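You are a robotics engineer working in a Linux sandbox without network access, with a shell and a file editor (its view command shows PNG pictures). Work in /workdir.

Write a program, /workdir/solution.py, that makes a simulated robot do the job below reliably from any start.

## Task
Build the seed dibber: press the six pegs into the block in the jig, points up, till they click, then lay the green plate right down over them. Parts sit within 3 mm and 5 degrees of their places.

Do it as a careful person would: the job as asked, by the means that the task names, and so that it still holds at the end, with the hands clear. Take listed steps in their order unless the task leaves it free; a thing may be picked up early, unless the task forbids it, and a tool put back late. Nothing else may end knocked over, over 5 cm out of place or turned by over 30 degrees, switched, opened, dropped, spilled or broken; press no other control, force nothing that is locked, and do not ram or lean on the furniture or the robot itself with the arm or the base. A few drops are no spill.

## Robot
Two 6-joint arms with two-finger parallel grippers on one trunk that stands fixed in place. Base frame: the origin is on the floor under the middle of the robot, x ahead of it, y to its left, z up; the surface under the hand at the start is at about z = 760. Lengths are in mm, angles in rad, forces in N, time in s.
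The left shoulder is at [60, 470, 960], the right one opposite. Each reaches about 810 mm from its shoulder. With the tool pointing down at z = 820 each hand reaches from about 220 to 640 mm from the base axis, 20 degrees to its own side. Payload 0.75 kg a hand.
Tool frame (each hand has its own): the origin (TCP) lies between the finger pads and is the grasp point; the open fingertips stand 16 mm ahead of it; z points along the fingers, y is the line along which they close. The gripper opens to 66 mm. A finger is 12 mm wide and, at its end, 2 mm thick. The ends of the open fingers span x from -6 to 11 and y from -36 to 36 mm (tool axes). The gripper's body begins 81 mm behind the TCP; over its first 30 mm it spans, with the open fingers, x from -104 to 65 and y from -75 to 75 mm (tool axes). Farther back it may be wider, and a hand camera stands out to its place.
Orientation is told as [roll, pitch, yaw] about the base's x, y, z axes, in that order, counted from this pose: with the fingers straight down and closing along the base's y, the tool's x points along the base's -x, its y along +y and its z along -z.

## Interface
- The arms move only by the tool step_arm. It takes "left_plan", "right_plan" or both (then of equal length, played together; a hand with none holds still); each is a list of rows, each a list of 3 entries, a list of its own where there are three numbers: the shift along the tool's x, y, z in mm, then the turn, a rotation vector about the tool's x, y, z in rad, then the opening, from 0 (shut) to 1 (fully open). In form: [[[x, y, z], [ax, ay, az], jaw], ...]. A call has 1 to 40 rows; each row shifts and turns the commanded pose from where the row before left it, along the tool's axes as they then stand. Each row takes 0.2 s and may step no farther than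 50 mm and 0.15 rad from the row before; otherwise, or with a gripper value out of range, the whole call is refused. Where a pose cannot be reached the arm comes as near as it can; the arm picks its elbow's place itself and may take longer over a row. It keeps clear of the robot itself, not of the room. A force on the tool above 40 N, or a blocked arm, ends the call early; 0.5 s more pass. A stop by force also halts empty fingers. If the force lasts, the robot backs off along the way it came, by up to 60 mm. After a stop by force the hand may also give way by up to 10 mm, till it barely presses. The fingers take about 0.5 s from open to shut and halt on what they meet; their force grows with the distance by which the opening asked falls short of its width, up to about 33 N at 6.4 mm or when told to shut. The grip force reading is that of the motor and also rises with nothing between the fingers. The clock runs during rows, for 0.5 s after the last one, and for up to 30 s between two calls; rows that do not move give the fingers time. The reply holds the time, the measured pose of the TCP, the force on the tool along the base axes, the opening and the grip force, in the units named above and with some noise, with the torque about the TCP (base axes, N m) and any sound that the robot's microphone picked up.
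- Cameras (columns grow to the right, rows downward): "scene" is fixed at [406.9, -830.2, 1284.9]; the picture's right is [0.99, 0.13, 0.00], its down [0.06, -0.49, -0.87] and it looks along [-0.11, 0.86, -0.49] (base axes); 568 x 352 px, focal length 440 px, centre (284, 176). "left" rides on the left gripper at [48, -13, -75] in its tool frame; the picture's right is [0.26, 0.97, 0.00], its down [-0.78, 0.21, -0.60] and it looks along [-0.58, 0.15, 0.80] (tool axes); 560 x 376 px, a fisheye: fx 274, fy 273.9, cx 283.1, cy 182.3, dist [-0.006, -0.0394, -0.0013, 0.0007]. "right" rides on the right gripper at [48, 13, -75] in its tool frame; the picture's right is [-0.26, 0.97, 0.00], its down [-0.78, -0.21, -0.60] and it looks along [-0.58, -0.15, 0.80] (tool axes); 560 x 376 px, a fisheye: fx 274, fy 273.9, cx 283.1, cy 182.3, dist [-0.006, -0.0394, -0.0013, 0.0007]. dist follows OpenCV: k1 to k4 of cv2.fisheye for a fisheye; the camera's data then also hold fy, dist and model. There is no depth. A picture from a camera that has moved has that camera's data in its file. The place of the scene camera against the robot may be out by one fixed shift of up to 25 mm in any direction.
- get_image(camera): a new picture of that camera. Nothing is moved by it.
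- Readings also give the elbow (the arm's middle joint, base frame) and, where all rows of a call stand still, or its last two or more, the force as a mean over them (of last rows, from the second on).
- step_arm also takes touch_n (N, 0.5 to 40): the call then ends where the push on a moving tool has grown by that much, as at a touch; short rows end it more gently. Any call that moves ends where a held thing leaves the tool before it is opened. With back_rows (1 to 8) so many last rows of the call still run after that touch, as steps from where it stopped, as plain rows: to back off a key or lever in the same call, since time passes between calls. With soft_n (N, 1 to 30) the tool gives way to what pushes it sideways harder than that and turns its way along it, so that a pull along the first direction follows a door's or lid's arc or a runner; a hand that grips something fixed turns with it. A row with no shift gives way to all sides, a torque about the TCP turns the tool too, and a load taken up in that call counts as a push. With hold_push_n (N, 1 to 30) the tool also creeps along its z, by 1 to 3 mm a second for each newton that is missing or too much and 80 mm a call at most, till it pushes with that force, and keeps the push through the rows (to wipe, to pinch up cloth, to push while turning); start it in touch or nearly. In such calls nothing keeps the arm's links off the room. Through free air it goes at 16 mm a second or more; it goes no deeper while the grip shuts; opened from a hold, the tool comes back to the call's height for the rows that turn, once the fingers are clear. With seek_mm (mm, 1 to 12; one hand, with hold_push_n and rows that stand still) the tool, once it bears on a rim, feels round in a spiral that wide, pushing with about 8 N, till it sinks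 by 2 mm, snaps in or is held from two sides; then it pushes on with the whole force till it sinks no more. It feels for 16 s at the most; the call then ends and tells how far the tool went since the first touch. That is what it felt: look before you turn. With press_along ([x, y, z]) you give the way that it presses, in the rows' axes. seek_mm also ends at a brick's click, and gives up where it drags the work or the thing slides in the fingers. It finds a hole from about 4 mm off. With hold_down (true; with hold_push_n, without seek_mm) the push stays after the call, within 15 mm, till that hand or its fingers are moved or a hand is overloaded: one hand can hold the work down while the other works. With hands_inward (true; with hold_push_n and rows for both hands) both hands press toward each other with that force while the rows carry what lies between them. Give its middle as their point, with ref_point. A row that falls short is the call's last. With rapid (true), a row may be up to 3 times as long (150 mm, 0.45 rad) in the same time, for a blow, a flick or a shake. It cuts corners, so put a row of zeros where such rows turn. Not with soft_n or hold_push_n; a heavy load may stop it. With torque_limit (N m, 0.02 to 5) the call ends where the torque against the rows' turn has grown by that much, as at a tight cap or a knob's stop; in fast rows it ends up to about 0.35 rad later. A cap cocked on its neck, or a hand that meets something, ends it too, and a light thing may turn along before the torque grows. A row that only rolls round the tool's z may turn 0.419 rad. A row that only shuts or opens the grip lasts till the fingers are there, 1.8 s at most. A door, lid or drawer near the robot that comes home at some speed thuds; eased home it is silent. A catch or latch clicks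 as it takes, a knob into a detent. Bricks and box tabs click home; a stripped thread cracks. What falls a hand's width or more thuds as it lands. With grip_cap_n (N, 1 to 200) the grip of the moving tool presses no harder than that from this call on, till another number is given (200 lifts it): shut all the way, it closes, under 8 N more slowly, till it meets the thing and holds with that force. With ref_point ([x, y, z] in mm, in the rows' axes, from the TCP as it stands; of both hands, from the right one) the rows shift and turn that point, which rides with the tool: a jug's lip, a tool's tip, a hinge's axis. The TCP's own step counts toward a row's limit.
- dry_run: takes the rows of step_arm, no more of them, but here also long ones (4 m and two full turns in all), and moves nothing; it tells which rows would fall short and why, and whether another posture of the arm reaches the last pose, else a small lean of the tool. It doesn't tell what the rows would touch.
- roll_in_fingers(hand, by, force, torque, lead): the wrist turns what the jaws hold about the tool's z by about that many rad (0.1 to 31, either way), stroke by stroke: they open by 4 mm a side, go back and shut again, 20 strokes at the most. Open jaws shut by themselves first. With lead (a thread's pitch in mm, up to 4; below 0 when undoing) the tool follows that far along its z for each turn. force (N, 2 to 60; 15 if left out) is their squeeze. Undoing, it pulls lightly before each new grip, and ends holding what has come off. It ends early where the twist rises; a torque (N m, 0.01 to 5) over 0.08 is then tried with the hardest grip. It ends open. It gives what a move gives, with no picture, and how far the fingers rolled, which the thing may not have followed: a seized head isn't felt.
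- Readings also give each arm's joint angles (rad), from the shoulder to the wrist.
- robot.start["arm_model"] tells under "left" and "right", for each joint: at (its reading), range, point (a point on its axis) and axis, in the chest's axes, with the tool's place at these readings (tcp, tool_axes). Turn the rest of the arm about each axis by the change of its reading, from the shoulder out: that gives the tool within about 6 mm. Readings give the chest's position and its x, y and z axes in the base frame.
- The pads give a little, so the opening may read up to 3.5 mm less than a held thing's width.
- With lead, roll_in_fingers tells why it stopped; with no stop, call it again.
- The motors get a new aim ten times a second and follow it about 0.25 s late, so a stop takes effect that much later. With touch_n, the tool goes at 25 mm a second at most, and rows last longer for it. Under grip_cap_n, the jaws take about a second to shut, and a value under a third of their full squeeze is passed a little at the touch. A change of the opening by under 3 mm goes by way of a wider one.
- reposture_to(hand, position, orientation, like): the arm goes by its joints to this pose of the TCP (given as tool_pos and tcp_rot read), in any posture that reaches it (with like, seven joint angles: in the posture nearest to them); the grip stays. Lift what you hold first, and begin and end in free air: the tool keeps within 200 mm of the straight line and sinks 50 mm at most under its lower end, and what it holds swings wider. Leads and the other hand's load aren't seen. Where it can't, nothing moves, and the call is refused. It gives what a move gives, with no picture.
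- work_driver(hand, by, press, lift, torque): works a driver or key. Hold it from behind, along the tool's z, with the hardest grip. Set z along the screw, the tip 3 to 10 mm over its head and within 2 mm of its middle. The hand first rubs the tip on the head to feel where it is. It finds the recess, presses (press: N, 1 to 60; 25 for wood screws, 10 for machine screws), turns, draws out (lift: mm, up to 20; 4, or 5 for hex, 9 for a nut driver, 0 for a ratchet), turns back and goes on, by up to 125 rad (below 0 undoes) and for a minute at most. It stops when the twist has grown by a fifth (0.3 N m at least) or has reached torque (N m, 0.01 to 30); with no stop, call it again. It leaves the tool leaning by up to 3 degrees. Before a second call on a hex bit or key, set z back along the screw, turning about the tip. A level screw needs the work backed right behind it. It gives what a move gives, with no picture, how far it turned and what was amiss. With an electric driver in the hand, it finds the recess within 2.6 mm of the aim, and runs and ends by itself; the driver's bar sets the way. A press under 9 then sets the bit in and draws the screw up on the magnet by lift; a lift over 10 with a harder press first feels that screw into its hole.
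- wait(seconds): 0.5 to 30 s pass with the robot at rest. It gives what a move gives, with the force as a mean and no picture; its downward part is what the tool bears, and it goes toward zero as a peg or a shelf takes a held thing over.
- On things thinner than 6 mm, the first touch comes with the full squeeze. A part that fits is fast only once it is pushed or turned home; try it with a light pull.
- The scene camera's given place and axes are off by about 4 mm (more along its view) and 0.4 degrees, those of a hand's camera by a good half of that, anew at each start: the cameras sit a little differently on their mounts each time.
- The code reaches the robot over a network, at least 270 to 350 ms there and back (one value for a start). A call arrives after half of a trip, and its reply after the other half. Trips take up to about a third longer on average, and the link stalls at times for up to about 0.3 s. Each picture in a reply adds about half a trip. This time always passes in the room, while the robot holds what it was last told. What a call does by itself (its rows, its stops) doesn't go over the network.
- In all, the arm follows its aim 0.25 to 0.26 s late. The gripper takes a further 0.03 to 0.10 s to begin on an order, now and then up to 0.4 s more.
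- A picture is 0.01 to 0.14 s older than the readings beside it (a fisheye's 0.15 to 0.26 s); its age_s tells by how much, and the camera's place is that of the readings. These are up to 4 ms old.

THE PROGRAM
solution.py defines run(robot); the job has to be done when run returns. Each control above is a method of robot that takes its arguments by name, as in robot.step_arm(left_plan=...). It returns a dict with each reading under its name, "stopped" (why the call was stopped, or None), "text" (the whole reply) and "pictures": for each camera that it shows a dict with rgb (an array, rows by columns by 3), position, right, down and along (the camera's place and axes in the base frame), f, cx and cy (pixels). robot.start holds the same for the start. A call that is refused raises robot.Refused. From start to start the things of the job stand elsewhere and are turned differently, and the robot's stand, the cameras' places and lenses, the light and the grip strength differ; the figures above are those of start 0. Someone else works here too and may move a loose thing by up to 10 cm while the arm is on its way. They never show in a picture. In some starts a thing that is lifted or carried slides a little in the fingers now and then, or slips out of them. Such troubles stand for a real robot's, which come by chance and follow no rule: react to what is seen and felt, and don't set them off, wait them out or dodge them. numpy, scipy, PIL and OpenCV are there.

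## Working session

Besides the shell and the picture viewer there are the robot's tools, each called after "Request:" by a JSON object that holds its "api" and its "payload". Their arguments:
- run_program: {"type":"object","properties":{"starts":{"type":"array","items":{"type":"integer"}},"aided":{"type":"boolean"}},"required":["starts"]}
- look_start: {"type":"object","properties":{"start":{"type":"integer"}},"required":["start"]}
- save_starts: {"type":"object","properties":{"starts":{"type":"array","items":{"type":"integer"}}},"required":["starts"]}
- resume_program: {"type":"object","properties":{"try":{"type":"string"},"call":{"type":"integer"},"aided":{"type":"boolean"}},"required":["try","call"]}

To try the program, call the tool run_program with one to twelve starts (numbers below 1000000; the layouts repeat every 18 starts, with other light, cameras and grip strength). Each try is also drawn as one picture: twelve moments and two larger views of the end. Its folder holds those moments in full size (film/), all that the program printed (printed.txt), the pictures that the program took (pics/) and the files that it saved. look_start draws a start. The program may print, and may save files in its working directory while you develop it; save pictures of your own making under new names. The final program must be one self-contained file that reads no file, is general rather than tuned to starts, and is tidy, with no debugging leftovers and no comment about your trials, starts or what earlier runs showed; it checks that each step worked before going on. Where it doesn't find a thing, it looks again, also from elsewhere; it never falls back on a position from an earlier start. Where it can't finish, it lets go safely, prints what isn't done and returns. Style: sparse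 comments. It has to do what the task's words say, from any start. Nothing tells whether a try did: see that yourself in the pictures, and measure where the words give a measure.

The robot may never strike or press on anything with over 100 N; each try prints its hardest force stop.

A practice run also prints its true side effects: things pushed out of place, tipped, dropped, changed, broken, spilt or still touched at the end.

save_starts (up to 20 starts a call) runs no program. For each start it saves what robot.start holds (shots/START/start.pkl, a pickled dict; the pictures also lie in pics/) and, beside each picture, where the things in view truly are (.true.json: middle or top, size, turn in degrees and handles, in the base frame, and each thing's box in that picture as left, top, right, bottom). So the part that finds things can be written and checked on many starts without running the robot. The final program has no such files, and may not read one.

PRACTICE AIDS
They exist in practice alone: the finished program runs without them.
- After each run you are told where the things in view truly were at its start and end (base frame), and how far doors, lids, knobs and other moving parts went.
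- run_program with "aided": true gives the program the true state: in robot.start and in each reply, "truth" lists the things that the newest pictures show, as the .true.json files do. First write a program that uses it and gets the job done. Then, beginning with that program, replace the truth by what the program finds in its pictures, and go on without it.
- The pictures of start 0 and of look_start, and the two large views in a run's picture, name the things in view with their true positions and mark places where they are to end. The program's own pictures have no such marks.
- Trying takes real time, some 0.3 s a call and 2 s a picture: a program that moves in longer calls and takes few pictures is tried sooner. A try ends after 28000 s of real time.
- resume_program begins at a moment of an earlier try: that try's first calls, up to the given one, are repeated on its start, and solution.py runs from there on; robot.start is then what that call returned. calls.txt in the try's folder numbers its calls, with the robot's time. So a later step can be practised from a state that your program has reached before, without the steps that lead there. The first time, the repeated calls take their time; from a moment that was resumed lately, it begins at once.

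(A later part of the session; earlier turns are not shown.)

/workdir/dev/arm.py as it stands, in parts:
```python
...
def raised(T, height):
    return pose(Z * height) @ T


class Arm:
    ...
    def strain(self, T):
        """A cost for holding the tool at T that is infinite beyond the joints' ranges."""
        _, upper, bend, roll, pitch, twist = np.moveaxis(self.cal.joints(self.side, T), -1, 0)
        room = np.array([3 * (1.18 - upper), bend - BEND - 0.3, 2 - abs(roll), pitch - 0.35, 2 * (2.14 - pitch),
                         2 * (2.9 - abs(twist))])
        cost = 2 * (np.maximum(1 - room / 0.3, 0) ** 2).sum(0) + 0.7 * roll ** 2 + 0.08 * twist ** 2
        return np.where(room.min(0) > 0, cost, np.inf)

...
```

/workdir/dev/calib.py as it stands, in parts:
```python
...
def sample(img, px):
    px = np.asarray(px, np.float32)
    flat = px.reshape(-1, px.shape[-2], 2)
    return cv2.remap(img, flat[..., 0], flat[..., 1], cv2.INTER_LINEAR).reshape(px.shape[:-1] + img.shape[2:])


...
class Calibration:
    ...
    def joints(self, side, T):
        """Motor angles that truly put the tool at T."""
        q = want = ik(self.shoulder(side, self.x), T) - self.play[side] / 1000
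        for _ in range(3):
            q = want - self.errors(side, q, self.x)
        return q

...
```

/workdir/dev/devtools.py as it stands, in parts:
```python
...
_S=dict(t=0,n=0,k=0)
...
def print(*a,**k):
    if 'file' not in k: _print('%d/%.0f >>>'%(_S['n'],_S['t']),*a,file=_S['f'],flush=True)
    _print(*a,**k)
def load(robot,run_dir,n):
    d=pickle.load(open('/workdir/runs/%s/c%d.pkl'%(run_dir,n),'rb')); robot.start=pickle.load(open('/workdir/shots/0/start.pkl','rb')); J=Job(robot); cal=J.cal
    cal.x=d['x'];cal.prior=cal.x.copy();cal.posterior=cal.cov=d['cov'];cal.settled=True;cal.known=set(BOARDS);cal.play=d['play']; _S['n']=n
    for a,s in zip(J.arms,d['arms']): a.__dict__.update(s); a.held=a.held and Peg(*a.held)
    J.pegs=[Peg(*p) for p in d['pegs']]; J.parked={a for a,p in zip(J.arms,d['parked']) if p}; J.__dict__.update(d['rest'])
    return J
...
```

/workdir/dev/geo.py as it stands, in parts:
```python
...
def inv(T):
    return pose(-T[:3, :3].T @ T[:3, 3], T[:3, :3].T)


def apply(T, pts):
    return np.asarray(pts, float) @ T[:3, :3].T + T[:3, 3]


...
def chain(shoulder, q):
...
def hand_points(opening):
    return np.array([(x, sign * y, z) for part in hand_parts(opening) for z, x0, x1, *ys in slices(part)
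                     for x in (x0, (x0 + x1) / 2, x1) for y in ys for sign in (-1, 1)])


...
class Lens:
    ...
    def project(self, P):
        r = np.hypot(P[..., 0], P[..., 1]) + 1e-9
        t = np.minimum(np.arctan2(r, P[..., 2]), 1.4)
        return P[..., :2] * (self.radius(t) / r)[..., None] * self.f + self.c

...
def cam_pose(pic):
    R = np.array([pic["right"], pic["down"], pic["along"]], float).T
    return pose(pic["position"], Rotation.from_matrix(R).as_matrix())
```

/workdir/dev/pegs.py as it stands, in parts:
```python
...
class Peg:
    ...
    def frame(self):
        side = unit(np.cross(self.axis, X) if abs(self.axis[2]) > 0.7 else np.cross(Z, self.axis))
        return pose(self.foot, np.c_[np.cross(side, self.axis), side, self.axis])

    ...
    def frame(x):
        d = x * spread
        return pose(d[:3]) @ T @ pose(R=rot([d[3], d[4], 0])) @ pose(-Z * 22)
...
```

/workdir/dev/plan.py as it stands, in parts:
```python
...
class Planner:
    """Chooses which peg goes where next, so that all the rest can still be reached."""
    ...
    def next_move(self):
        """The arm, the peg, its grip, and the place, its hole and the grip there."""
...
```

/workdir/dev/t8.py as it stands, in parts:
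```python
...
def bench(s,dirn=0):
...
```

```bash
cd /workdir/dev && cat geo.py calib.py
```

```text
import copy
import functools
import itertools
import math
import re

import cv2
import numpy as np
from scipy import ndimage
from scipy.optimize import least_squares
from scipy.spatial.transform import Rotation

X, Y, Z = np.eye(3)
DOWN = np.diag([-1.0, 1.0, -1.0])


def rot(v):
    return cv2.Rodrigues(np.asarray(v, float))[0]


def rotvec(R):
    return Rotation.from_matrix(R).as_rotvec()


def unit(v):
    return v / np.linalg.norm(v, axis=-1, keepdims=True)


def norm(v):
    return np.linalg.norm(v, axis=-1)


def wrap(a, period=2 * math.pi):
    return (a + period / 2) % period - period / 2


def pose(p=(0, 0, 0), R=np.eye(3)):
    T = np.eye(4)
    T[:3, :3], T[:3, 3] = R, p
    return T


def inv(T):
    return pose(-T[:3, :3].T @ T[:3, 3], T[:3, :3].T)


def apply(T, pts):
    return np.asarray(pts, float) @ T[:3, :3].T + T[:3, 3]


UPPER, FORE, HAND, BEND = 305.85, 300.0, 199.74, 0.19596
LINK_TO_TOOL = np.array([[0.0, 0, 1], [0, 1, 0], [-1, 0, 0]])


def chain(shoulder, q):
    R0 = rot(Z * q[0])
    elbow = shoulder + R0 @ [math.sin(q[1] + BEND), 0, math.cos(q[1] + BEND)] * UPPER
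    R2 = R0 @ rot(Y * (q[1] + q[2] - math.pi / 2))
    wrist = elbow + R2[:, 0] * FORE
    R4 = R2 @ rot(X * q[3]) @ rot(Y * q[4])
    T = pose(wrist + R4[:, 0] * HAND, R4 @ rot(X * q[5]) @ LINK_TO_TOOL)
    axes = np.array([Z, R0[:, 1], R0[:, 1], R2[:, 0], R4[:, 1], R4[:, 0]])
    points = np.array([shoulder, shoulder, elbow, wrist, wrist, wrist])
    return T, axes, points


def fk(shoulder, q):
    return chain(shoulder, q)[0]


def jacobian(shoulder, q):
    T, axes, points = chain(shoulder, q)
    return np.hstack([np.cross(axes, T[:3, 3] - points), axes]).T


def ik(shoulder, T):
    """Joint angles for one or many tool poses; the elbow comes out straight where a pose is too far."""
    shape, T = T.shape[:-2], T.reshape(-1, 4, 4)
    w = T[:, :3, 3] - HAND * T[:, :3, 2] - shoulder
    d, waist = norm(w), np.arctan2(w[:, 1], w[:, 0])
    knee = np.arccos(np.clip((d * d - UPPER ** 2 - FORE ** 2) / (2 * UPPER * FORE), -1, 1))
    upper = np.arccos(w[:, 2] / d) - np.arctan2(FORE * np.sin(knee), UPPER + FORE * np.cos(knee))
    fore = Rotation.from_euler("ZY", np.c_[waist, upper + knee - math.pi / 2]).as_matrix()
    M = fore.swapaxes(1, 2) @ T[:, :3, :3] @ LINK_TO_TOOL.T
    return np.c_[waist, upper - BEND, knee + BEND, np.arctan2(M[:, 1, 0], -M[:, 2, 0]),
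                 np.arccos(np.clip(M[:, 0, 0], -1, 1)), np.arctan2(M[:, 0, 1], M[:, 0, 2])].reshape(shape + (6,))


def hand_parts(opening):
    """Both ends of each part as (z, x from, x to, y from, y to) in tool axes; the hand is mirrored in y."""
    h = opening / 2
    body = [(-50, -75, -26, 33, h, h + 30), (-72, -110, -28, 30, 0, 80), (-62, -104, 32, 71, 0, 38),
            (-80, -131, -110, -54, 0, 28), (-110, -240, -45, 45, 0, 40)]
    finger = [(16, -1.5, 8.3, h, h + 2.5), (-50, -26, 33, h, h + 27)]
    return np.array([finger] + [[(b[0], *b[2:]), b[1:]] for b in body], float)


def slices(part):
    return np.linspace(*part, int((part[0, 0] - part[1, 0]) / 10) + 2)


@functools.cache
def hand_points(opening):
    return np.array([(x, sign * y, z) for part in hand_parts(opening) for z, x0, x1, *ys in slices(part)
                     for x in (x0, (x0 + x1) / 2, x1) for y in ys for sign in (-1, 1)])


def hand_distance(pts, opening):
    x, y, z, squares = pts[..., 0], abs(pts[..., 1]), pts[..., 2], []
    for a, b in hand_parts(opening):
        u = np.clip((z - a[0]) / (b[0] - a[0]), 0, 1)
        level, x0, x1, y0, y1 = (m + (n - m) * u for m, n in zip(a, b))
        squares.append((z - level) ** 2 + (x - np.clip(x, x0, x1)) ** 2 + (y - np.clip(y, y0, y1)) ** 2)
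    return np.sqrt(np.min(squares, 0))


def read_pose(reply, side):
    return pose(reply[side + "_tool_pos"], Rotation.from_euler("xyz", reply[side + "_tcp_rot"]).as_matrix() @ DOWN)


class Lens:
    def __init__(self, pic):
        self.f = np.array([pic["f"], pic.get("fy", pic["f"])])
        self.c = np.array([pic["cx"], pic["cy"]])
        self.k = pic.get("dist")
        self.angles = np.linspace(0, 1.4, 1401)
        self.radii = self.radius(self.angles)

    def radius(self, t):
        if self.k is None:
            return np.tan(t)
        s = t * t
        return t * (1 + s * (self.k[0] + s * (self.k[1] + s * (self.k[2] + s * self.k[3]))))

    def project(self, P):
        r = np.hypot(P[..., 0], P[..., 1]) + 1e-9
        t = np.minimum(np.arctan2(r, P[..., 2]), 1.4)
        return P[..., :2] * (self.radius(t) / r)[..., None] * self.f + self.c

    def rays(self, px):
        m = (np.asarray(px, float) - self.c) / self.f
        r = norm(m) + 1e-9
        t = np.interp(r, self.radii, self.angles)
        return np.concatenate([m * (np.sin(t) / r)[..., None], np.cos(t)[..., None]], -1)


def cam_pose(pic):
    R = np.array([pic["right"], pic["down"], pic["along"]], float).T
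    return pose(pic["position"], Rotation.from_matrix(R).as_matrix())


TABLE = 760.0
SIDES = ("left", "right")
MOUNT = {"left": pose([47.7, -12.65, -75.05], rot([-0.5436, -0.4189, 1.2652])),
         "right": pose([47.7, 12.65, -75.05], rot([-0.448, -0.5828, 1.7602]))}
FINGER_EDGES = np.array([[(-1.4, -0.17, 16), (-12.0, 2.7, -14)], [(8.28, -0.17, 16), (-1.4, -0.17, 16)],
                         [(14.38, 14.63, -14), (8.28, 1.96, 16)]])


class Board:
    """A flat part with two rows of three holes."""

    def __init__(self, name, index, size, top, pitch, bore):
        self.name, self.size, self.top, self.bore = name, np.array(size, float), TABLE + top, bore
        self.holes = np.array([[i * pitch[0], j * pitch[1] / 2, 0] for i in (-1, 0, 1) for j in (-1, 1)], float)
        self.slot = slice(3 * index, 3 * index + 3)

    def coloured(self, c):
        r, g, b = np.moveaxis(c, -1, 0)
        if self is BLOCK:
            return (r > 110) & (b < 0.8 * r) & (g > 0.6 * r) & (b < 0.87 * g)
        if self is PLATE:
            return (g > 1.2 * r + 5) & (g > 1.15 * b)
        return (g > 45) & (r < 1.17 * g) & (r > 0.75 * g) & (abs(b - g) < 0.22 * g)


BLOCK = Board("block", 0, (128, 64, 30), 30, (40, 36), 5.4)
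RACK = Board("rack", 1, (126, 84, 26), 26, (42, 42), 6.3)
PLATE = Board("plate", 2, (120, 59, 10), 28, (40, 36), 8.25)
BOARDS = (BLOCK, RACK)


def sample(img, px):
    px = np.asarray(px, np.float32)
    flat = px.reshape(-1, px.shape[-2], 2)
    return cv2.remap(img, flat[..., 0], flat[..., 1], cv2.INTER_LINEAR).reshape(px.shape[:-1] + img.shape[2:])


def circle(n):
    t = np.arange(n) * 2 * math.pi / n
    return np.c_[np.cos(t), np.sin(t), np.zeros(n)]


def edge_offsets(profiles, steps):
    slope = np.gradient(profiles, axis=1)
    near = abs(steps - steps[slope.argmax(1), None]) < 2.6
    weight = np.maximum(slope - 0.4 * slope.max(1, keepdims=True), 0) * near + 1e-9
    return weight @ steps / weight.sum(1)


def rigid_fit(a, b):
    p, q = (a - a.mean(0))[:, :2], (b - b.mean(0))[:, :2]
    R = rot(Z * math.atan2((p[:, 0] * q[:, 1] - p[:, 1] * q[:, 0]).sum(), (p * q).sum()))
    return pose(b.mean(0) - R @ a.mean(0), R)


def heading(T):
    return math.atan2(T[1, 0], T[0, 0])


def derivative(f, x, step=1e-3):
    y = f(x)
    return y, np.array([f(x + d) - y for d in np.eye(len(x)) * step]).T / step


class View:
    def __init__(self, side, pic, q, opening):
        self.side, self.q, self.opening = side, q, opening
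        self.img = pic["rgb"].astype(np.float32)
        self.smooth = cv2.GaussianBlur(self.img, (0, 0), 0.8)
        self.linear = 255 * (self.img / 255) ** 2.2
        self.lens = Lens(pic)
        self.cam = cam_pose(pic)
        self.tool = None
        self.marks, self.finger_marks, self.cache = [], None, {}

    def pixels(self, pts):
        return self.lens.project(apply(inv(self.cam), pts))

    def on_plane(self, px, height):
        d = self.lens.rays(px) @ self.cam[:3, :3].T
        return self.cam[:3, 3] + d * ((height - self.cam[2, 3]) / np.minimum(d[..., 2:], -1e-3))

    def edges(self, guide, px, out, reach):
        """Where guide rises most on the line through each pixel, made exact by the colours on both sides."""
        steps, near = np.arange(-reach, reach + 0.1, 0.25), np.arange(-2.5, 2.6, 0.25)
        slope = np.gradient(sample(guide, px[:, None] + out[:, None] * steps[:, None]), axis=1)
        rough = px + out * steps[(slope * (1 - 0.4 * abs(steps) / reach)).argmax(1), None]
        colours = sample(self.linear, rough[:, None] + out[:, None] * near[:, None])
        change = colours[:, -1:] - colours[:, :1]
        return rough + out * edge_offsets((colours * change).sum(2), near)[:, None]

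    def spots(self, board):
        """Pixels of the round dark spots that are ringed by the board's colour."""
        if "spots" not in self.cache:
            self.cache["spots"] = found = []
            g = self.smooth[..., 1]
            for size, level in ((17, 0.55), (55, 0.55), (55, 0.33)):
                dark = g < level * cv2.morphologyEx(g, cv2.MORPH_CLOSE, np.ones((size, size), np.uint8))
                for c in cv2.findContours(dark.astype(np.uint8), cv2.RETR_LIST, cv2.CHAIN_APPROX_NONE)[0]:
                    area = cv2.contourArea(c)
                    if not 12 < area < 3000 or len(c) < 8:
                        continue
                    mid, axes, turn = cv2.fitEllipse(c)
                    oval = abs(area - math.pi * axes[0] * axes[1] / 4) < 0.1 * area and axes[0] > 0.35 * axes[1]
                    if oval and all(norm(p - mid) > 4 for p, _ in found):
                        ring = circle(24) * [axes[0] * 0.55 + 2, axes[1] * 0.55 + 2, 0] @ rot(-Z * math.radians(turn))
                        found.append((np.array(mid), np.median(sample(self.smooth, ring[:, :2] + mid), 0)))
        return np.array([p for p, colour in self.cache["spots"] if board.coloured(colour)]).reshape(-1, 2)

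    def hole(self, board, centre):
        """The exact middle of a hole near centre, or None if its rim isn't seen clearly."""
        img, ring, radius = self.linear[..., 1], circle(32), board.bore
        steps = np.arange(-3.5, 3.6, 0.25)
        for _ in range(4):
            px = self.pixels(centre + radius * ring)
            along = np.roll(px, -1, 0) - np.roll(px, 1, 0)
            out = unit(np.c_[-along[:, 1], along[:, 0]] + 1e-9)
            profiles = sample(img, px[:, None] + out[:, None] * steps[:, None])
            bright = profiles[:, 14:].max(1)
            clear = bright - profiles[:, 2] > 0.3 * np.median(bright)
            if clear.sum() < 28:
                return None
            edge = self.on_plane(px + out * edge_offsets(profiles, steps)[:, None], board.top)
            A, b = (ring + Z)[clear], norm(edge - centre)[clear]
            x = np.linalg.lstsq(A, b, rcond=None)[0]
            centre, radius = centre + x * [1, 1, 0], x[2]
            if abs(radius - board.bore) > 2:
                return None
        return centre if abs(radius / board.bore - 0.99) < 0.08 and np.std(A @ x - b) < 0.35 else None

    def holes(self, board):
        guesses = self.on_plane(self.spots(board), board.top)
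        found = [self.hole(board, c) for c in guesses if norm(c - self.cam[:3, 3]) < 480]
        return np.array([c for c in found if c is not None]).reshape(-1, 3)

    def face_score(self, board, T, holes):
        """How well the colour round the given holes fills the board's face at T."""
        colour = np.median(sample(self.smooth, self.pixels(holes[:, None] + circle(8) * (board.bore + 2))), (0, 1))
        face = np.array([[u, v, 0] for u in np.linspace(-0.45, 0.45, 13) for v in np.linspace(-0.42, 0.42, 7)])
        face = face * board.size
        face = face[norm(face[:, None] - board.holes).min(1) > board.bore + 3]
        seen = sample(self.smooth, self.pixels(apply(T, face)))
        like = board.coloured(seen) & (abs(np.log((seen[:, 1] + 1) / colour[1])) < 0.3)
        return like.mean() - 2 * (~like & (seen[:, 2] > 1.15 * colour[2])).mean()

    def find_board(self, board, holes, tolerance):
        fits = {}
        for i, j in itertools.combinations(range(len(holes)), 2):
            for a, b in itertools.permutations(range(6), 2):
                if a < 3 and abs(norm(holes[i] - holes[j]) - norm(board.holes[a] - board.holes[b])) < 2 * tolerance:
                    gaps = norm(apply(rigid_fit(board.holes[[a, b]], holes[[i, j]]), board.holes)[:, None] - holes)
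                    match = np.where(gaps.min(1) < tolerance, gaps.argmin(1), -1)
                    hit = match >= 0
                    if hit.sum() >= 3 and tuple(match) not in fits and tuple(match[::-1]) not in fits:
                        T = rigid_fit(board.holes[hit], holes[match[hit]])
                        face = self.face_score(board, T, holes[match[hit]])
                        fits[tuple(match)] = (0.2 * hit.sum() + face, T)
        ranked = sorted(fits.values(), key=lambda f: -f[0])
        if ranked and ranked[0][0] > 1.25 and (len(ranked) == 1 or ranked[0][0] > ranked[1][0] + 0.25):
            return ranked[0][1]
        return None


class Calibration:
    """Joint errors, camera mounts and board places, estimated together from holes and fingertips in the pictures."""

    ARM_SPREAD = np.r_[15, 15, 15, 40, 30, 50, 0.1, 2, 4, 15, 12, 4, [8] * 12, 2.5, 2.5, 3, 4, 4, 4, 2]
    PLAY = np.array([0.8, 0.8, 1.2, 2.0, 2.0, 3.0])

    def __init__(self, shoulders):
        self.shoulders = shoulders
        n = len(self.ARM_SPREAD)
        self.slots = {side: slice(6 + i * n, 6 + (i + 1) * n) for i, side in enumerate(SIDES)}
        self.x, self.prior = np.zeros(6 + 2 * n), np.zeros(6 + 2 * n)
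        self.cov = np.diag(np.r_[[50] * 6, self.ARM_SPREAD, self.ARM_SPREAD] ** 2)
        self.posterior, self.known, self.pending, self.settled = self.cov, set(), [], False
        self.play = {side: np.zeros(6) for side in SIDES}

    def place(self, board, x=None):
        p = (self.x if x is None else x)[board.slot]
        return pose([p[0], p[1], board.top], rot(Z * p[2] / 50))

    def errors(self, side, q, x):
        p = x[self.slots[side]]
        _, upper, bend, roll, pitch, _ = q.T
        sin_fore, cos_fore, sin_pitch = np.sin(upper + bend), np.cos(upper + bend), np.sin(pitch)
        wrist = 0.55 * (sin_fore * np.cos(pitch) * np.cos(roll) + cos_fore * sin_pitch)
        elbow = 3.1 * sin_fore + wrist
        load = np.array([0 * wrist, elbow + 5.4 * np.sin(upper + BEND) - 7, elbow - 3,
                         -0.55 * sin_fore * sin_pitch * np.sin(roll), wrist, 0 * wrist]).T
        return (p[:6] + p[6:12] * load + p[12:18] * np.sin(q) + p[18:24] * np.cos(q)) / 1000

    def shoulder(self, side, x):
        return self.shoulders[side] + Z * x[self.slots[side]][30]

    def tool(self, side, q, x=None, play=None):
        x, play = self.x if x is None else x, self.play[side] if play is None else play
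        return fk(self.shoulder(side, x), q + self.errors(side, q, x) + play / 1000)

    def mount(self, side, x=None):
        p = (self.x if x is None else x)[self.slots[side]]
        return MOUNT[side] @ pose(p[24:27], rot(p[27:30] / 1000))

    def joints(self, side, T):
        """Motor angles that truly put the tool at T."""
        q = want = ik(self.shoulder(side, self.x), T) - self.play[side] / 1000
        for _ in range(3):
            q = want - self.errors(side, q, self.x)
        return q

    def residuals(self, view, x, play):
        mount = self.mount(view.side, x)
        out = [np.zeros(0)]
        if view.marks:
            places = {board: self.place(board, x) for board in {m[0] for m in view.marks}}
            pts = [apply(places[board], board.holes[i]) for board, i, _ in view.marks]
            cam = self.tool(view.side, view.q, x, play) @ mount
            out.append((view.lens.project(apply(inv(cam), pts)) - [m[2] for m in view.marks]).ravel() / 0.15)
        if view.finger_marks:
            pts, px, normals = view.finger_marks
            out.append(((view.lens.project(apply(inv(mount), pts)) - px) * normals).sum(1) / 1.2)
        return np.concatenate(out)

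    def solve(self, views, rounds):
        x, plays, prior_info = self.x.copy(), [np.zeros(6) for _ in views], np.linalg.inv(self.cov)
        for k in range(rounds):
            H, g, steps = prior_info.copy(), prior_info @ (self.prior - x), []
            for view, play in zip(views, plays):
                used = np.r_[0:6, self.slots[view.side]]

                def misfit(d):
                    moved = x.copy()
                    moved[used] += d[6:]
                    return self.residuals(view, moved, play + d[:6])
                r, J = derivative(misfit, np.zeros(6 + len(used)))
                weight = 1 / np.sqrt(1 + (r / 2) ** 2) if k > 1 else np.ones(len(r))
                r, P, J = r * weight, J[:, :6] * weight[:, None], J[:, 6:] * weight[:, None]
                r = r - P @ play
                W = np.linalg.inv(np.eye(len(r)) + P * self.PLAY ** 2 @ P.T)
                H[np.ix_(used, used)] += J.T @ W @ J
                g[used] -= J.T @ W @ r
                steps.append((used, r, J, (P * self.PLAY ** 2).T @ W))
            dx = np.linalg.solve(H, g)
            x = x + dx
            plays = [-gain @ (r + J @ dx[used]) for used, r, J, gain in steps]
        return x, np.linalg.inv(H), plays

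    def locate(self, view, play=None):
        view.tool = self.tool(view.side, view.q, play=play)
        view.cam = view.tool @ self.mount(view.side)

    def loosen(self, board, spread, T=None):
        if T is not None:
            self.x[board.slot] = self.prior[board.slot] = T[0, 3], T[1, 3], heading(T) * 50
        self.cov[board.slot, board.slot] += np.eye(3) * spread ** 2

    def mark_fingers(self, view):
        pts, along = [], []
        for sign in (-1, 1):
            for (a, b), n in zip(FINGER_EDGES, (8, 4, 8)):
                for u in np.linspace(0, 1, n + 4)[2:-2]:
                    pts.append((a + (b - a) * u + Y * view.opening / 2) * [1, sign, 1])
                    along.append(unit(b - a) * [sign, 1, sign])
        pts, to_cam = np.array(pts), inv(self.mount(view.side))
        px = view.lens.project(apply(to_cam, pts))
        t = unit(view.lens.project(apply(to_cam, pts + along)) - px)
        out = np.c_[-t[:, 1], t[:, 0]]
        reach = 4 if any(v.side == view.side for v in self.pending) else 15
        steps = np.arange(-reach, reach + 0.1, 0.25)
        profiles = sample(view.img.max(2), px[:, None] + out[:, None] * steps[:, None])
        offset = edge_offsets(profiles, steps)
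        edge = px + out * offset[:, None]
        inner, outer = (sample(view.smooth, edge + out * d) for d in (-3, 3))
        clear = (inner.max(1) < 65) & (np.ptp(inner, axis=1) < 14) & (outer.max(1) > inner.max(1) + 70)
        clear &= abs(offset) < reach - 1.5
        if clear.sum() > 10:
            view.finger_marks = pts[clear], edge[clear], out[clear]

    def doubt(self, side, q, board):
        """How far (mm) the board may be from where that hand's camera expects it."""
        def seen(x):
            return apply(inv(self.tool(side, q, x) @ self.mount(side, x)), self.place(board, x)[:3, 3])
        J = derivative(seen, self.x)[1]
        return math.sqrt(np.trace(J @ self.posterior @ J.T))

    def mark_holes(self, view, board):
        holes = view.holes(board)
        if not len(holes):
            return
        doubt = self.doubt(view.side, view.q, board)
        tolerance = 2.5 if self.settled else 5.0

        def pairs(T):
            gaps = norm(apply(T, board.holes)[:, None] - holes)
            return [(board, i, view.pixels(holes[gaps[i].argmin()])) for i in range(6) if gaps[i].min() < tolerance]
        old = self.place(board)
        marks = pairs(old) if doubt < 5 else []
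        T = view.find_board(board, holes, tolerance) if len(marks) < len(holes) else None
        if T is not None and len(pairs(T)) > len(marks):
            if T[:3, 0] @ old[:3, 0] < 0:
                T = T @ pose(R=rot(Z * math.pi))
            if board not in self.known or norm(T[:3, 3] - old[:3, 3]) > 8 + 4 * doubt:
                for v in self.pending:
                    v.marks = [m for m in v.marks if m[0] is not board]
                self.loosen(board, 50, T)
                self.known.add(board)
            marks = pairs(T)
        view.marks += marks

    def add(self, view):
        self.locate(view)
        for board in BOARDS:
            self.mark_holes(view, board)
        if not self.settled:
            self.mark_fingers(view)
        elif not view.marks:
            return
        self.pending.append(view)
        self.x, cov, plays = self.solve(self.pending, 4)
        for v, play in zip(self.pending, plays):
            self.locate(v, play)
        self.posterior, self.play[view.side] = cov, plays[-1]
        if self.settled:
            self.settle()

    def settle(self):
        self.prior, self.cov, self.pending, self.settled = self.x.copy(), self.posterior, [], True
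```

```bash
cd /workdir && grep -n "" runs/018_start19/log.txt | awk -F'[:/]' '$2>=125 && $2<=165' | cut -c1-260; cat dev/rs.py dev/mc.sh dev/off.py
```

```text
102:127/280 pick [ 0.9 -0.7 -0. ] 76 1.0 [-0.2  1.  84.8]
103:128/284 approach [-0.7 -0.1 -1.3] [-0.6 -0.3 -0.4]
104:129/284 pick [ 1.3 -0.9 -0. ] 33 0.7 [-1.1  0.1 -1.6]
105:133/291    held [-19.9   0.    9.8] -> [ 0.5  0.2 -1.3] [ 0.  -0.1 -0.1] 63 64
106:134/296 approach [-1.  2. -2.] [-0.4  0.6 -0.6]
107:137/300 --- checkpoint [0, 2, 3, 4, 5] [0, 2, 3, 4, 5]
108:137/300 plan 11.7 right [304.7 -64.8 767.5] 90 -> [ 395.5 -141.6  778. ] ('block', 1) lean 50.0 direct 11.7 6.1 5.7
109:141/312 pick [-1.4 -0.8  0. ] 78 1.0 [ 2.5 -2.1 74.9]
110:142/314 said ["right hand out of reach, approached as far as the arm can: row 5 (row 5: the arm would meet the robot's body; short by 6.0 mm and 0.0 rad)"]
111:142/314 >>> Setback: the right arm was stopped: out of reach
112:142/314 --- checkpoint [0, 2, 3, 4, 5] [0, 2, 3, 4, 5]
113:142/314 plan 12.0 right [304.7 -64.8 767.5] 90 -> [ 395.3 -141.7  778. ] ('block', 1) lean -50.0 direct 12.0 6.5 5.5
114:145/323 pick [-1.5 -1.5  0. ] 38 1.0 [-4.   5.1 81.6]
115:146/327 approach [1.5 2.5 2.8] [0.6 1.  1.7]
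116:147/330 approach [0.3 0.9 0. ] [0.5 0.8 0.6]
117:148/330 pick [-1.1 -1.8  0. ] 36 0.72 [-0.2  1.2 -0.1]
118:153/344    held [-14.5  -0.   27.5] -> [-0.3 -0.4  0.1] [0.  0.1 0. ] 20 22
119:154/347 approach [-0.4  0.4 -0.8] [-0.1  0.4 -0.2]
120:155/350 entered [ 0.8  1.  -4.8] [-3.5, -4.2, 7.2]
121:155/350 entered [ 0.8  1.  -4.8] [-3.5, -4.2, 7.2]
122:156/351 press 6 [-0.1  0.1  0.6] [-1.6 -3.2 -1.4  8.9 -2.5 -5.9] [-0.2  1.  -3.3  5.1  2.1 -6.6] [0.4, -3.04, 10.5] 3 13.5
123:157/353 said ['heard: snap']
124:157/353 press 12 [ 0.1 -0.1 -4.4] [ -4.7   6.7  -3.    9.7 -12.7   1. ] [ 0.6  1.8 -2.5  1.1  3.6 -4.5] [2.6, 0.17, 13.77] 4 13.5
125:158/354 entered [  0.9   1.2 -12.9] [-1.0, -0.5, 0.6]
126:160/357 --- checkpoint [0, 1, 2, 3, 4, 5] [0, 1, 2, 3, 4, 5]
127:163/364 find_plate 0.93
128:163/364 plate grip right [ 0. 15.  0.  0.] 4.707240865822535
129:165/367 plate [ 375.7 -261.5  788.7] [ -0.3  -0.2 104.5]
import sys,glob,re
for d in sorted(glob.glob(f'/workdir/runs/{sys.argv[1]}_*'),key=lambda d:int(d.split('start')[1])):
    L=open(d+'/log.txt').read().split('\n'); c=lambda k:sum(k in l for l in L); n=int(d.split('start')[1])
    print('==',d.split('/')[-1],'lay',n%18,L[-2].split()[0] if len(L)>1 else '','found',c(' found '),'plans',c(' plan '),'seeks',c(' seek '),'cone',c(' measure '),'appr',c(' approach '))
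    for l in L:
        if '>>>' in l and 'done' != l.split()[-1] or 'not done' in l or (len(sys.argv)>2 and re.search(sys.argv[2],l)): print('    ',l[:200])
#!/bin/bash
# montage by call numbers
cd /workdir/dev; python3 mont.py $1 $(python3 pic.py $1 $2) $3 $4
import pickle,time,json,glob,sys,os
from PIL import Image
LOG=print
for _f in ('geo.py','calib.py','pegs.py','plate.py','arm.py','bench.py','plan.py'): exec(compile(open('/workdir/dev/'+_f).read(),_f,'exec'))
np.set_printoptions(precision=1,suppress=True,linewidth=180)
SH={'left':np.array([60,470,960.]),'right':np.array([60,-470,960.])}
def mk(h,pic,w=66): return View(h,pic,ik(SH[h],cam_pose(pic)@inv(MOUNT[h])),w)
def pics(run):
    d=sorted(glob.glob(f'/workdir/runs/{run}*'))[-1] if not os.path.isdir(f'/workdir/runs/{run}') else f'/workdir/runs/{run}'; out=[]
    for f in sorted(glob.glob(d+'/pics/*.png')):
        h=f.split('_')[-1][:-4]
        if h=='scene': continue
        p=json.load(open(f[:-4]+'.json')); p['rgb']=np.array(Image.open(f).convert('RGB')); out.append((os.path.basename(f)[:-4],h,p))
    out[0],out[1]=out[1],out[0]
    return out
def nums(s): return [np.array(m.split(),float) for m in re.findall(r'\[([-\d. e]+)\]',s)]
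class Run:
    def __init__(s,run):
        s.D=D=glob.glob('/workdir/runs/'+run)[0]; s.log=open(D+'/log.txt').read().strip().split('\n')
        s.ck={int(f.split('/c')[-1][:-4]):f for f in glob.glob(D+'/c*.pkl')}
        calls=[int(l.split()[0]) for l in open(D+'/calls.txt') if 'get_image' in l]
        F=[f for f in sorted(glob.glob(D+'/pics/*.png')) if '/000_' not in f]; s.m=dict(zip(calls[::-1],F[::-1]))
    def state(s,n): return pickle.load(open(s.ck[max([k for k in s.ck if k<=n] or [min(s.ck)])],'rb'))
    def view(s,n,w=66):
        d=s.state(n); s.cal=cal=Calibration(SH); cal.x=d['x']; f=s.m[n]; h=f.split('_')[-1][:-4]
        p=json.load(open(f[:-4]+'.json')); p['rgb']=np.array(Image.open(f).convert('RGB')); v=mk(h,p,w); cal.locate(v)
        s.boxes=[(cal.place(b), b.size) for b in BOARDS] + [(raised(cal.place(BLOCK), -12), JIG)]
        return v
def callno(l): return int(l.split('/')[0])
def runs(pat): return [d.split('/')[-1] for d in sorted(glob.glob('/workdir/runs/'+pat))]
def overlay(v,f,boxes,half=45,z=5):
    pts,e,o,k=outline_edges(v,f,boxes,3); x0,y0=np.maximum((v.pixels(f.at(26))-half).astype(int),0)
    im=(255*(v.img/255)**.8); a,b=masks(v); im[b>0]=im[b>0]*.6+[0,0,80]
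    im=np.pad(im,((0,2*half),(0,2*half),(0,0)))
    im=cv2.resize(im[y0:y0+2*half,x0:x0+2*half].astype(np.uint8),None,fx=z,fy=z,interpolation=cv2.INTER_CUBIC)
    for c in cv2.findContours(a,cv2.RETR_LIST,cv2.CHAIN_APPROX_NONE)[0]: cv2.polylines(im,[((c[:,0]-[x0,y0]+.5)*z).astype(np.int32)],True,(255,255,0),1)
    for _,px in hulls(v,f): cv2.polylines(im,[((px-[x0,y0]+.5)*z).astype(np.int32)],True,(0,255,255),1)
    for q in e: cv2.circle(im,tuple(((q-[x0,y0]+.5)*z).astype(int).tolist()),2,(255,0,0),-1)
    return im
```

```bash
cd /workdir && sed -n 138,146p runs/018_start19/calls.txt | cut -c1-400; grep -l "robot's body" runs/*/log.txt; grep -h "out of reach" runs/*/log.txt | cut -c1-250 | head -20
```

```text
138 302.8 s step_arm
139 307.6 s step_arm
140 312.2 s step_arm
141 312.5 s get_image
142 314.5 s step_arm
143 316.6 s step_arm
144 322.8 s step_arm
145 323.2 s get_image
146 327.2 s step_arm
runs/018_start19/log.txt
142/314 said ["right hand out of reach, approached as far as the arm can: row 5 (row 5: the arm would meet the robot's body; short by 6.0 mm and 0.0 rad)"]
142/314 >>> Setback: the right arm was stopped: out of reach
```

View /workdir/start0/pics/000_scene.png

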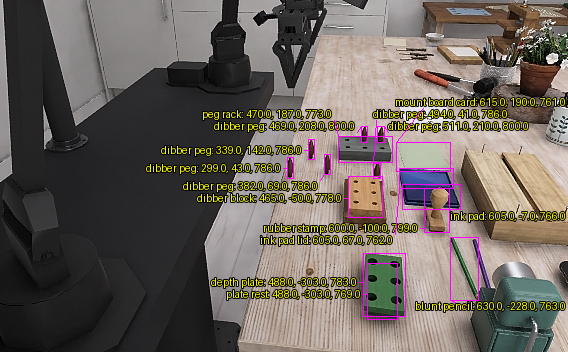

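```bash
cd /workdir/dev && export OMP_NUM_THREADS=1 && cat > t16.py <<'E'
import sys,types
src=''.join(open(f).read() for f in 'geo.py calib.py pegs.py plate.py arm.py bench.py plan.py job.py devtools.py'.split())
exec(src)
_S['f']=sys.stdout
class R: start=None
J=load(R(),'018_start19',137)
arm,peg,grip,dest=Planner(J).next_move()
T=peg.frame()@grip
print(peg.foot,peg.axis*10); print(T*[10,10,10,1])
for h in (75,50,30,11,0):
    q=J.cal.joints('right',raised(T,h)); TT,ax,pts=chain(arm.shoulder,q)
    hp=apply(raised(T,h),hand_points(28.))
    print(h,np.round(q,2).tolist(),'elbow',pts[2],'wrist',pts[3],'minx',hp[hp[:,0].argmin()],arm.strain(raised(T,h)))
E
python3 t16.py
```

```text
137/0 plan 11.7 right [304.7 -64.8 767.5] 90 -> [ 395.5 -141.6  778. ] ('block', 1) lean 50.0 direct 11.7 6.1 5.7
137/0 >>> [304.7 -64.8 767.5] [-5.   8.7 -0. ]
[304.7 -64.8 767.5] [-5.   8.7 -0. ]
137/0 >>> [[  3.8  -8.7   3.2 288.4]
 [ -6.6  -5.   -5.6 -36.4]
 [  6.4   0.   -7.7 774.9]
 [  0.    0.    0.    1. ]]
[[  3.8  -8.7   3.2 288.4]
 [ -6.6  -5.   -5.6 -36.4]
 [  6.4   0.   -7.7 774.9]
 [  0.    0.    0.    1. ]]
137/0 >>> 75 [1.31, 0.97, 0.87, -0.57, 1.77, -0.82] elbow [ 132.3 -198.7 1081.3] wrist [ 206.8   80.7 1001.4] minx [ 159.8  107.4 1004.8] 0.2792124305241703
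75 [1.31, 0.97, 0.87, -0.57, 1.77, -0.82] elbow [ 132.3 -198.7 1081.3] wrist [ 206.8   80.7 1001.4] minx [ 159.8  107.4 1004.8] 0.2792124305241703
137/0 >>> 50 [1.31, 1.0, 0.89, -0.56, 1.72, -0.79] elbow [ 133.4 -194.5 1070.8] wrist [206.7  80.6 976.3] minx [159.8 107.4 979.8] 0.272092817627439
50 [1.31, 1.0, 0.89, -0.56, 1.72, -0.79] elbow [ 133.4 -194.5 1070.8] wrist [206.7  80.6 976.3] minx [159.8 107.4 979.8] 0.272092817627439
137/0 >>> 30 [1.31, 1.04, 0.89, -0.56, 1.69, -0.77] elbow [ 134.3 -191.1 1061.2] wrist [206.7  80.5 956.3] minx [159.8 107.4 959.8] 0.2676097724675548
30 [1.31, 1.04, 0.89, -0.56, 1.69, -0.77] elbow [ 134.3 -191.1 1061.2] wrist [206.7  80.5 956.3] minx [159.8 107.4 959.8] 0.2676097724675548
137/0 >>> 11 [1.31, 1.07, 0.89, -0.56, 1.66, -0.76] elbow [ 135.2 -187.9 1051. ] wrist [206.7  80.4 937.3] minx [159.8 107.4 940.8] 0.26417401926224177
11 [1.31, 1.07, 0.89, -0.56, 1.66, -0.76] elbow [ 135.2 -187.9 1051. ] wrist [206.7  80.4 937.3] minx [159.8 107.4 940.8] 0.26417401926224177
137/0 >>> 0 [1.31, 1.09, 0.88, -0.56, 1.65, -0.75] elbow [ 135.7 -186.  1044.7] wrist [206.7  80.3 926.3] minx [159.8 107.4 929.8] 0.303236840292183
0 [1.31, 1.09, 0.88, -0.56, 1.65, -0.75] elbow [ 135.7 -186.  1044.7] wrist [206.7  80.3 926.3] minx [159.8 107.4 929.8] 0.303236840292183
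```

```bash
cd /workdir/dev && export OMP_NUM_THREADS=1 && cat > t17.py <<'E'
exec(open('off.py').read())
s=pickle.load(open('/workdir/shots/0/start.pkl','rb'))
p=s['pictures']['scene']; L=Lens(p); C=cam_pose(p)
im=p['rgb'].astype(float); im=(255*(im/255)**.5).astype(np.uint8); z=3
im=cv2.resize(im[:,:360],None,fx=z,fy=z,interpolation=cv2.INTER_CUBIC)
def line(a,b,c):
    px=L.project(apply(inv(C),np.linspace(a,b,30))); cv2.polylines(im,[((px+.5)*z).astype(np.int32)],False,c,1)
line([60,470,833],[60,470,960],(255,0,0)); line([60,-470,833],[60,-470,960],(255,0,0))
for x,c in ((160,(255,255,0)),(200,(0,255,0))): line([x,-500,833],[x,600,833],c)
line([0,0,833],[0,0,1300],(0,255,255))
Image.fromarray(im).save('/workdir/pics/m2.png')
print(s['chest position'])
for k in sorted(glob.glob('/workdir/shots/*/start.pkl'))[:20]:
    d=pickle.load(open(k,'rb')); print(k,d['chest position'],d['arm_model']['left']['point'][1])
E
python3 t17.py
```

```text
[-0.0, -0.0, 960.0]
/workdir/shots/0/start.pkl [-0.0, -0.0, 960.0] [60.0, 470.0, 0.0]
/workdir/shots/1/start.pkl [0.0, -0.2, 959.9] [60.0, 470.0, 0.0]
/workdir/shots/10/start.pkl [0.1, 0.0, 960.0] [60.0, 470.0, 0.0]
/workdir/shots/11/start.pkl [0.0, 0.1, 960.2] [60.0, 470.0, 0.0]
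/workdir/shots/12/start.pkl [0.1, -0.2, 959.9] [60.0, 470.0, 0.0]
/workdir/shots/13/start.pkl [0.0, -0.0, 959.8] [60.0, 470.0, 0.0]
/workdir/shots/14/start.pkl [-0.0, -0.1, 960.0] [60.0, 470.0, 0.0]
/workdir/shots/15/start.pkl [-0.1, -0.1, 960.2] [60.0, 470.0, 0.0]
/workdir/shots/16/start.pkl [-0.2, -0.0, 959.9] [60.0, 470.0, 0.0]
/workdir/shots/17/start.pkl [-0.1, 0.1, 960.0] [60.0, 470.0, 0.0]
/workdir/shots/2/start.pkl [0.1, -0.0, 959.8] [60.0, 470.0, 0.0]
/workdir/shots/3/start.pkl [0.1, 0.1, 960.0] [60.0, 470.0, 0.0]
/workdir/shots/4/start.pkl [-0.1, -0.0, 960.0] [60.0, 470.0, 0.0]
/workdir/shots/5/start.pkl [-0.1, 0.0, 960.0] [60.0, 470.0, 0.0]
/workdir/shots/6/start.pkl [-0.1, 0.0, 960.0] [60.0, 470.0, 0.0]
/workdir/shots/7/start.pkl [0.1, -0.0, 960.1] [60.0, 470.0, 0.0]
/workdir/shots/8/start.pkl [0.0, -0.0, 959.9] [60.0, 470.0, 0.0]
/workdir/shots/9/start.pkl [-0.0, -0.0, 960.0] [60.0, 470.0, 0.0]
```

View /workdir/pics/m2.png

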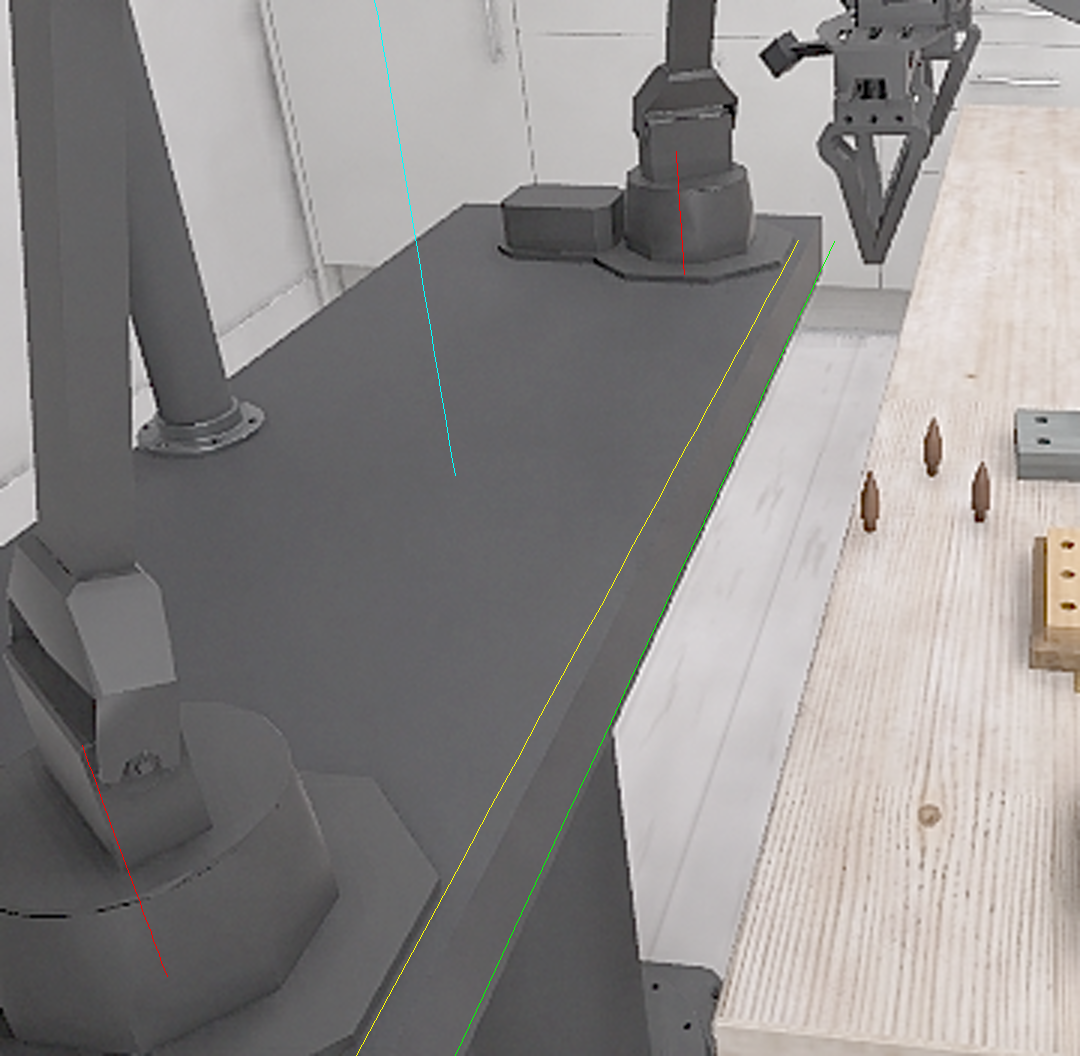

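```bash
cd /workdir/dev && export OMP_NUM_THREADS=1 && cat > t17.py <<'E'
exec(open('off.py').read())
for k in sorted(glob.glob('/workdir/shots/*/start.pkl'),key=lambda k:int(k.split('/')[-2])):
    s=pickle.load(open(k,'rb'))
    p=s['pictures']['scene']; L=Lens(p); C=cam_pose(p); im=cv2.GaussianBlur(p['rgb'].astype(np.float32),(0,0),1)
    out=[]
    for y in (-300,-150,0,150,300):
        xs=np.arange(215,340,2.)
        P=np.array([[(x,y+d,760) for x in xs] for d in range(-40,41,8)])
        c=np.median(sample(im,L.project(apply(inv(C),P))),0); w=(c[:,0]-c[:,2])/c[:,1]
        g=np.gradient(w); out.append(xs[g.argmax()])
    tr=json.load(open(glob.glob(os.path.dirname(k)+'/pics/*scene.true.json')[0]))
    th=tr if isinstance(tr,list) else tr.get('things',tr)
    pe=[t for t in th if 'dibber peg' in t['name']]
    print(k.split('/')[-2],np.array(out),'pegs x',sorted(int((t.get('middle') or t.get('top'))[0]) for t in pe),[ (t['name'][:10],int((t.get('middle') or t.get('top'))[0]),int((t.get('middle') or t.get('top'))[1])) for t in th if (t.get('middle') or t.get('top'))[0]<580 and t not in pe])
E
python3 t17.py
```

```text
Traceback (most recent call last):
  File "/workdir/dev/t17.py", line 14, in <module>
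    print(k.split('/')[-2],np.array(out),'pegs x',sorted(int((t.get('middle') or t.get('top'))[0]) for t in pe),[ (t['name'][:10],int((t.get('middle') or t.get('top'))[0]),int((t.get('middle') or t.get('top'))[1])) for t in th if (t.get('middle') or t.get('top'))[0]<580 and t not in pe])
                                                  ~~~~~~^^^^^^^^^^^^^^^^^^^^^^^^^^^^^^^^^^^^^^^^^^^^^^^^^^^^^^^
  File "/workdir/dev/t17.py", line 14, in <genexpr>
    print(k.split('/')[-2],np.array(out),'pegs x',sorted(int((t.get('middle') or t.get('top'))[0]) for t in pe),[ (t['name'][:10],int((t.get('middle') or t.get('top'))[0]),int((t.get('middle') or t.get('top'))[1])) for t in th if (t.get('middle') or t.get('top'))[0]<580 and t not in pe])
                                                             ~~~~~~~~~~~~~~~~~~~~~~~~~~~~~~~~~^^^
TypeError: 'NoneType' object is not subscriptable
```

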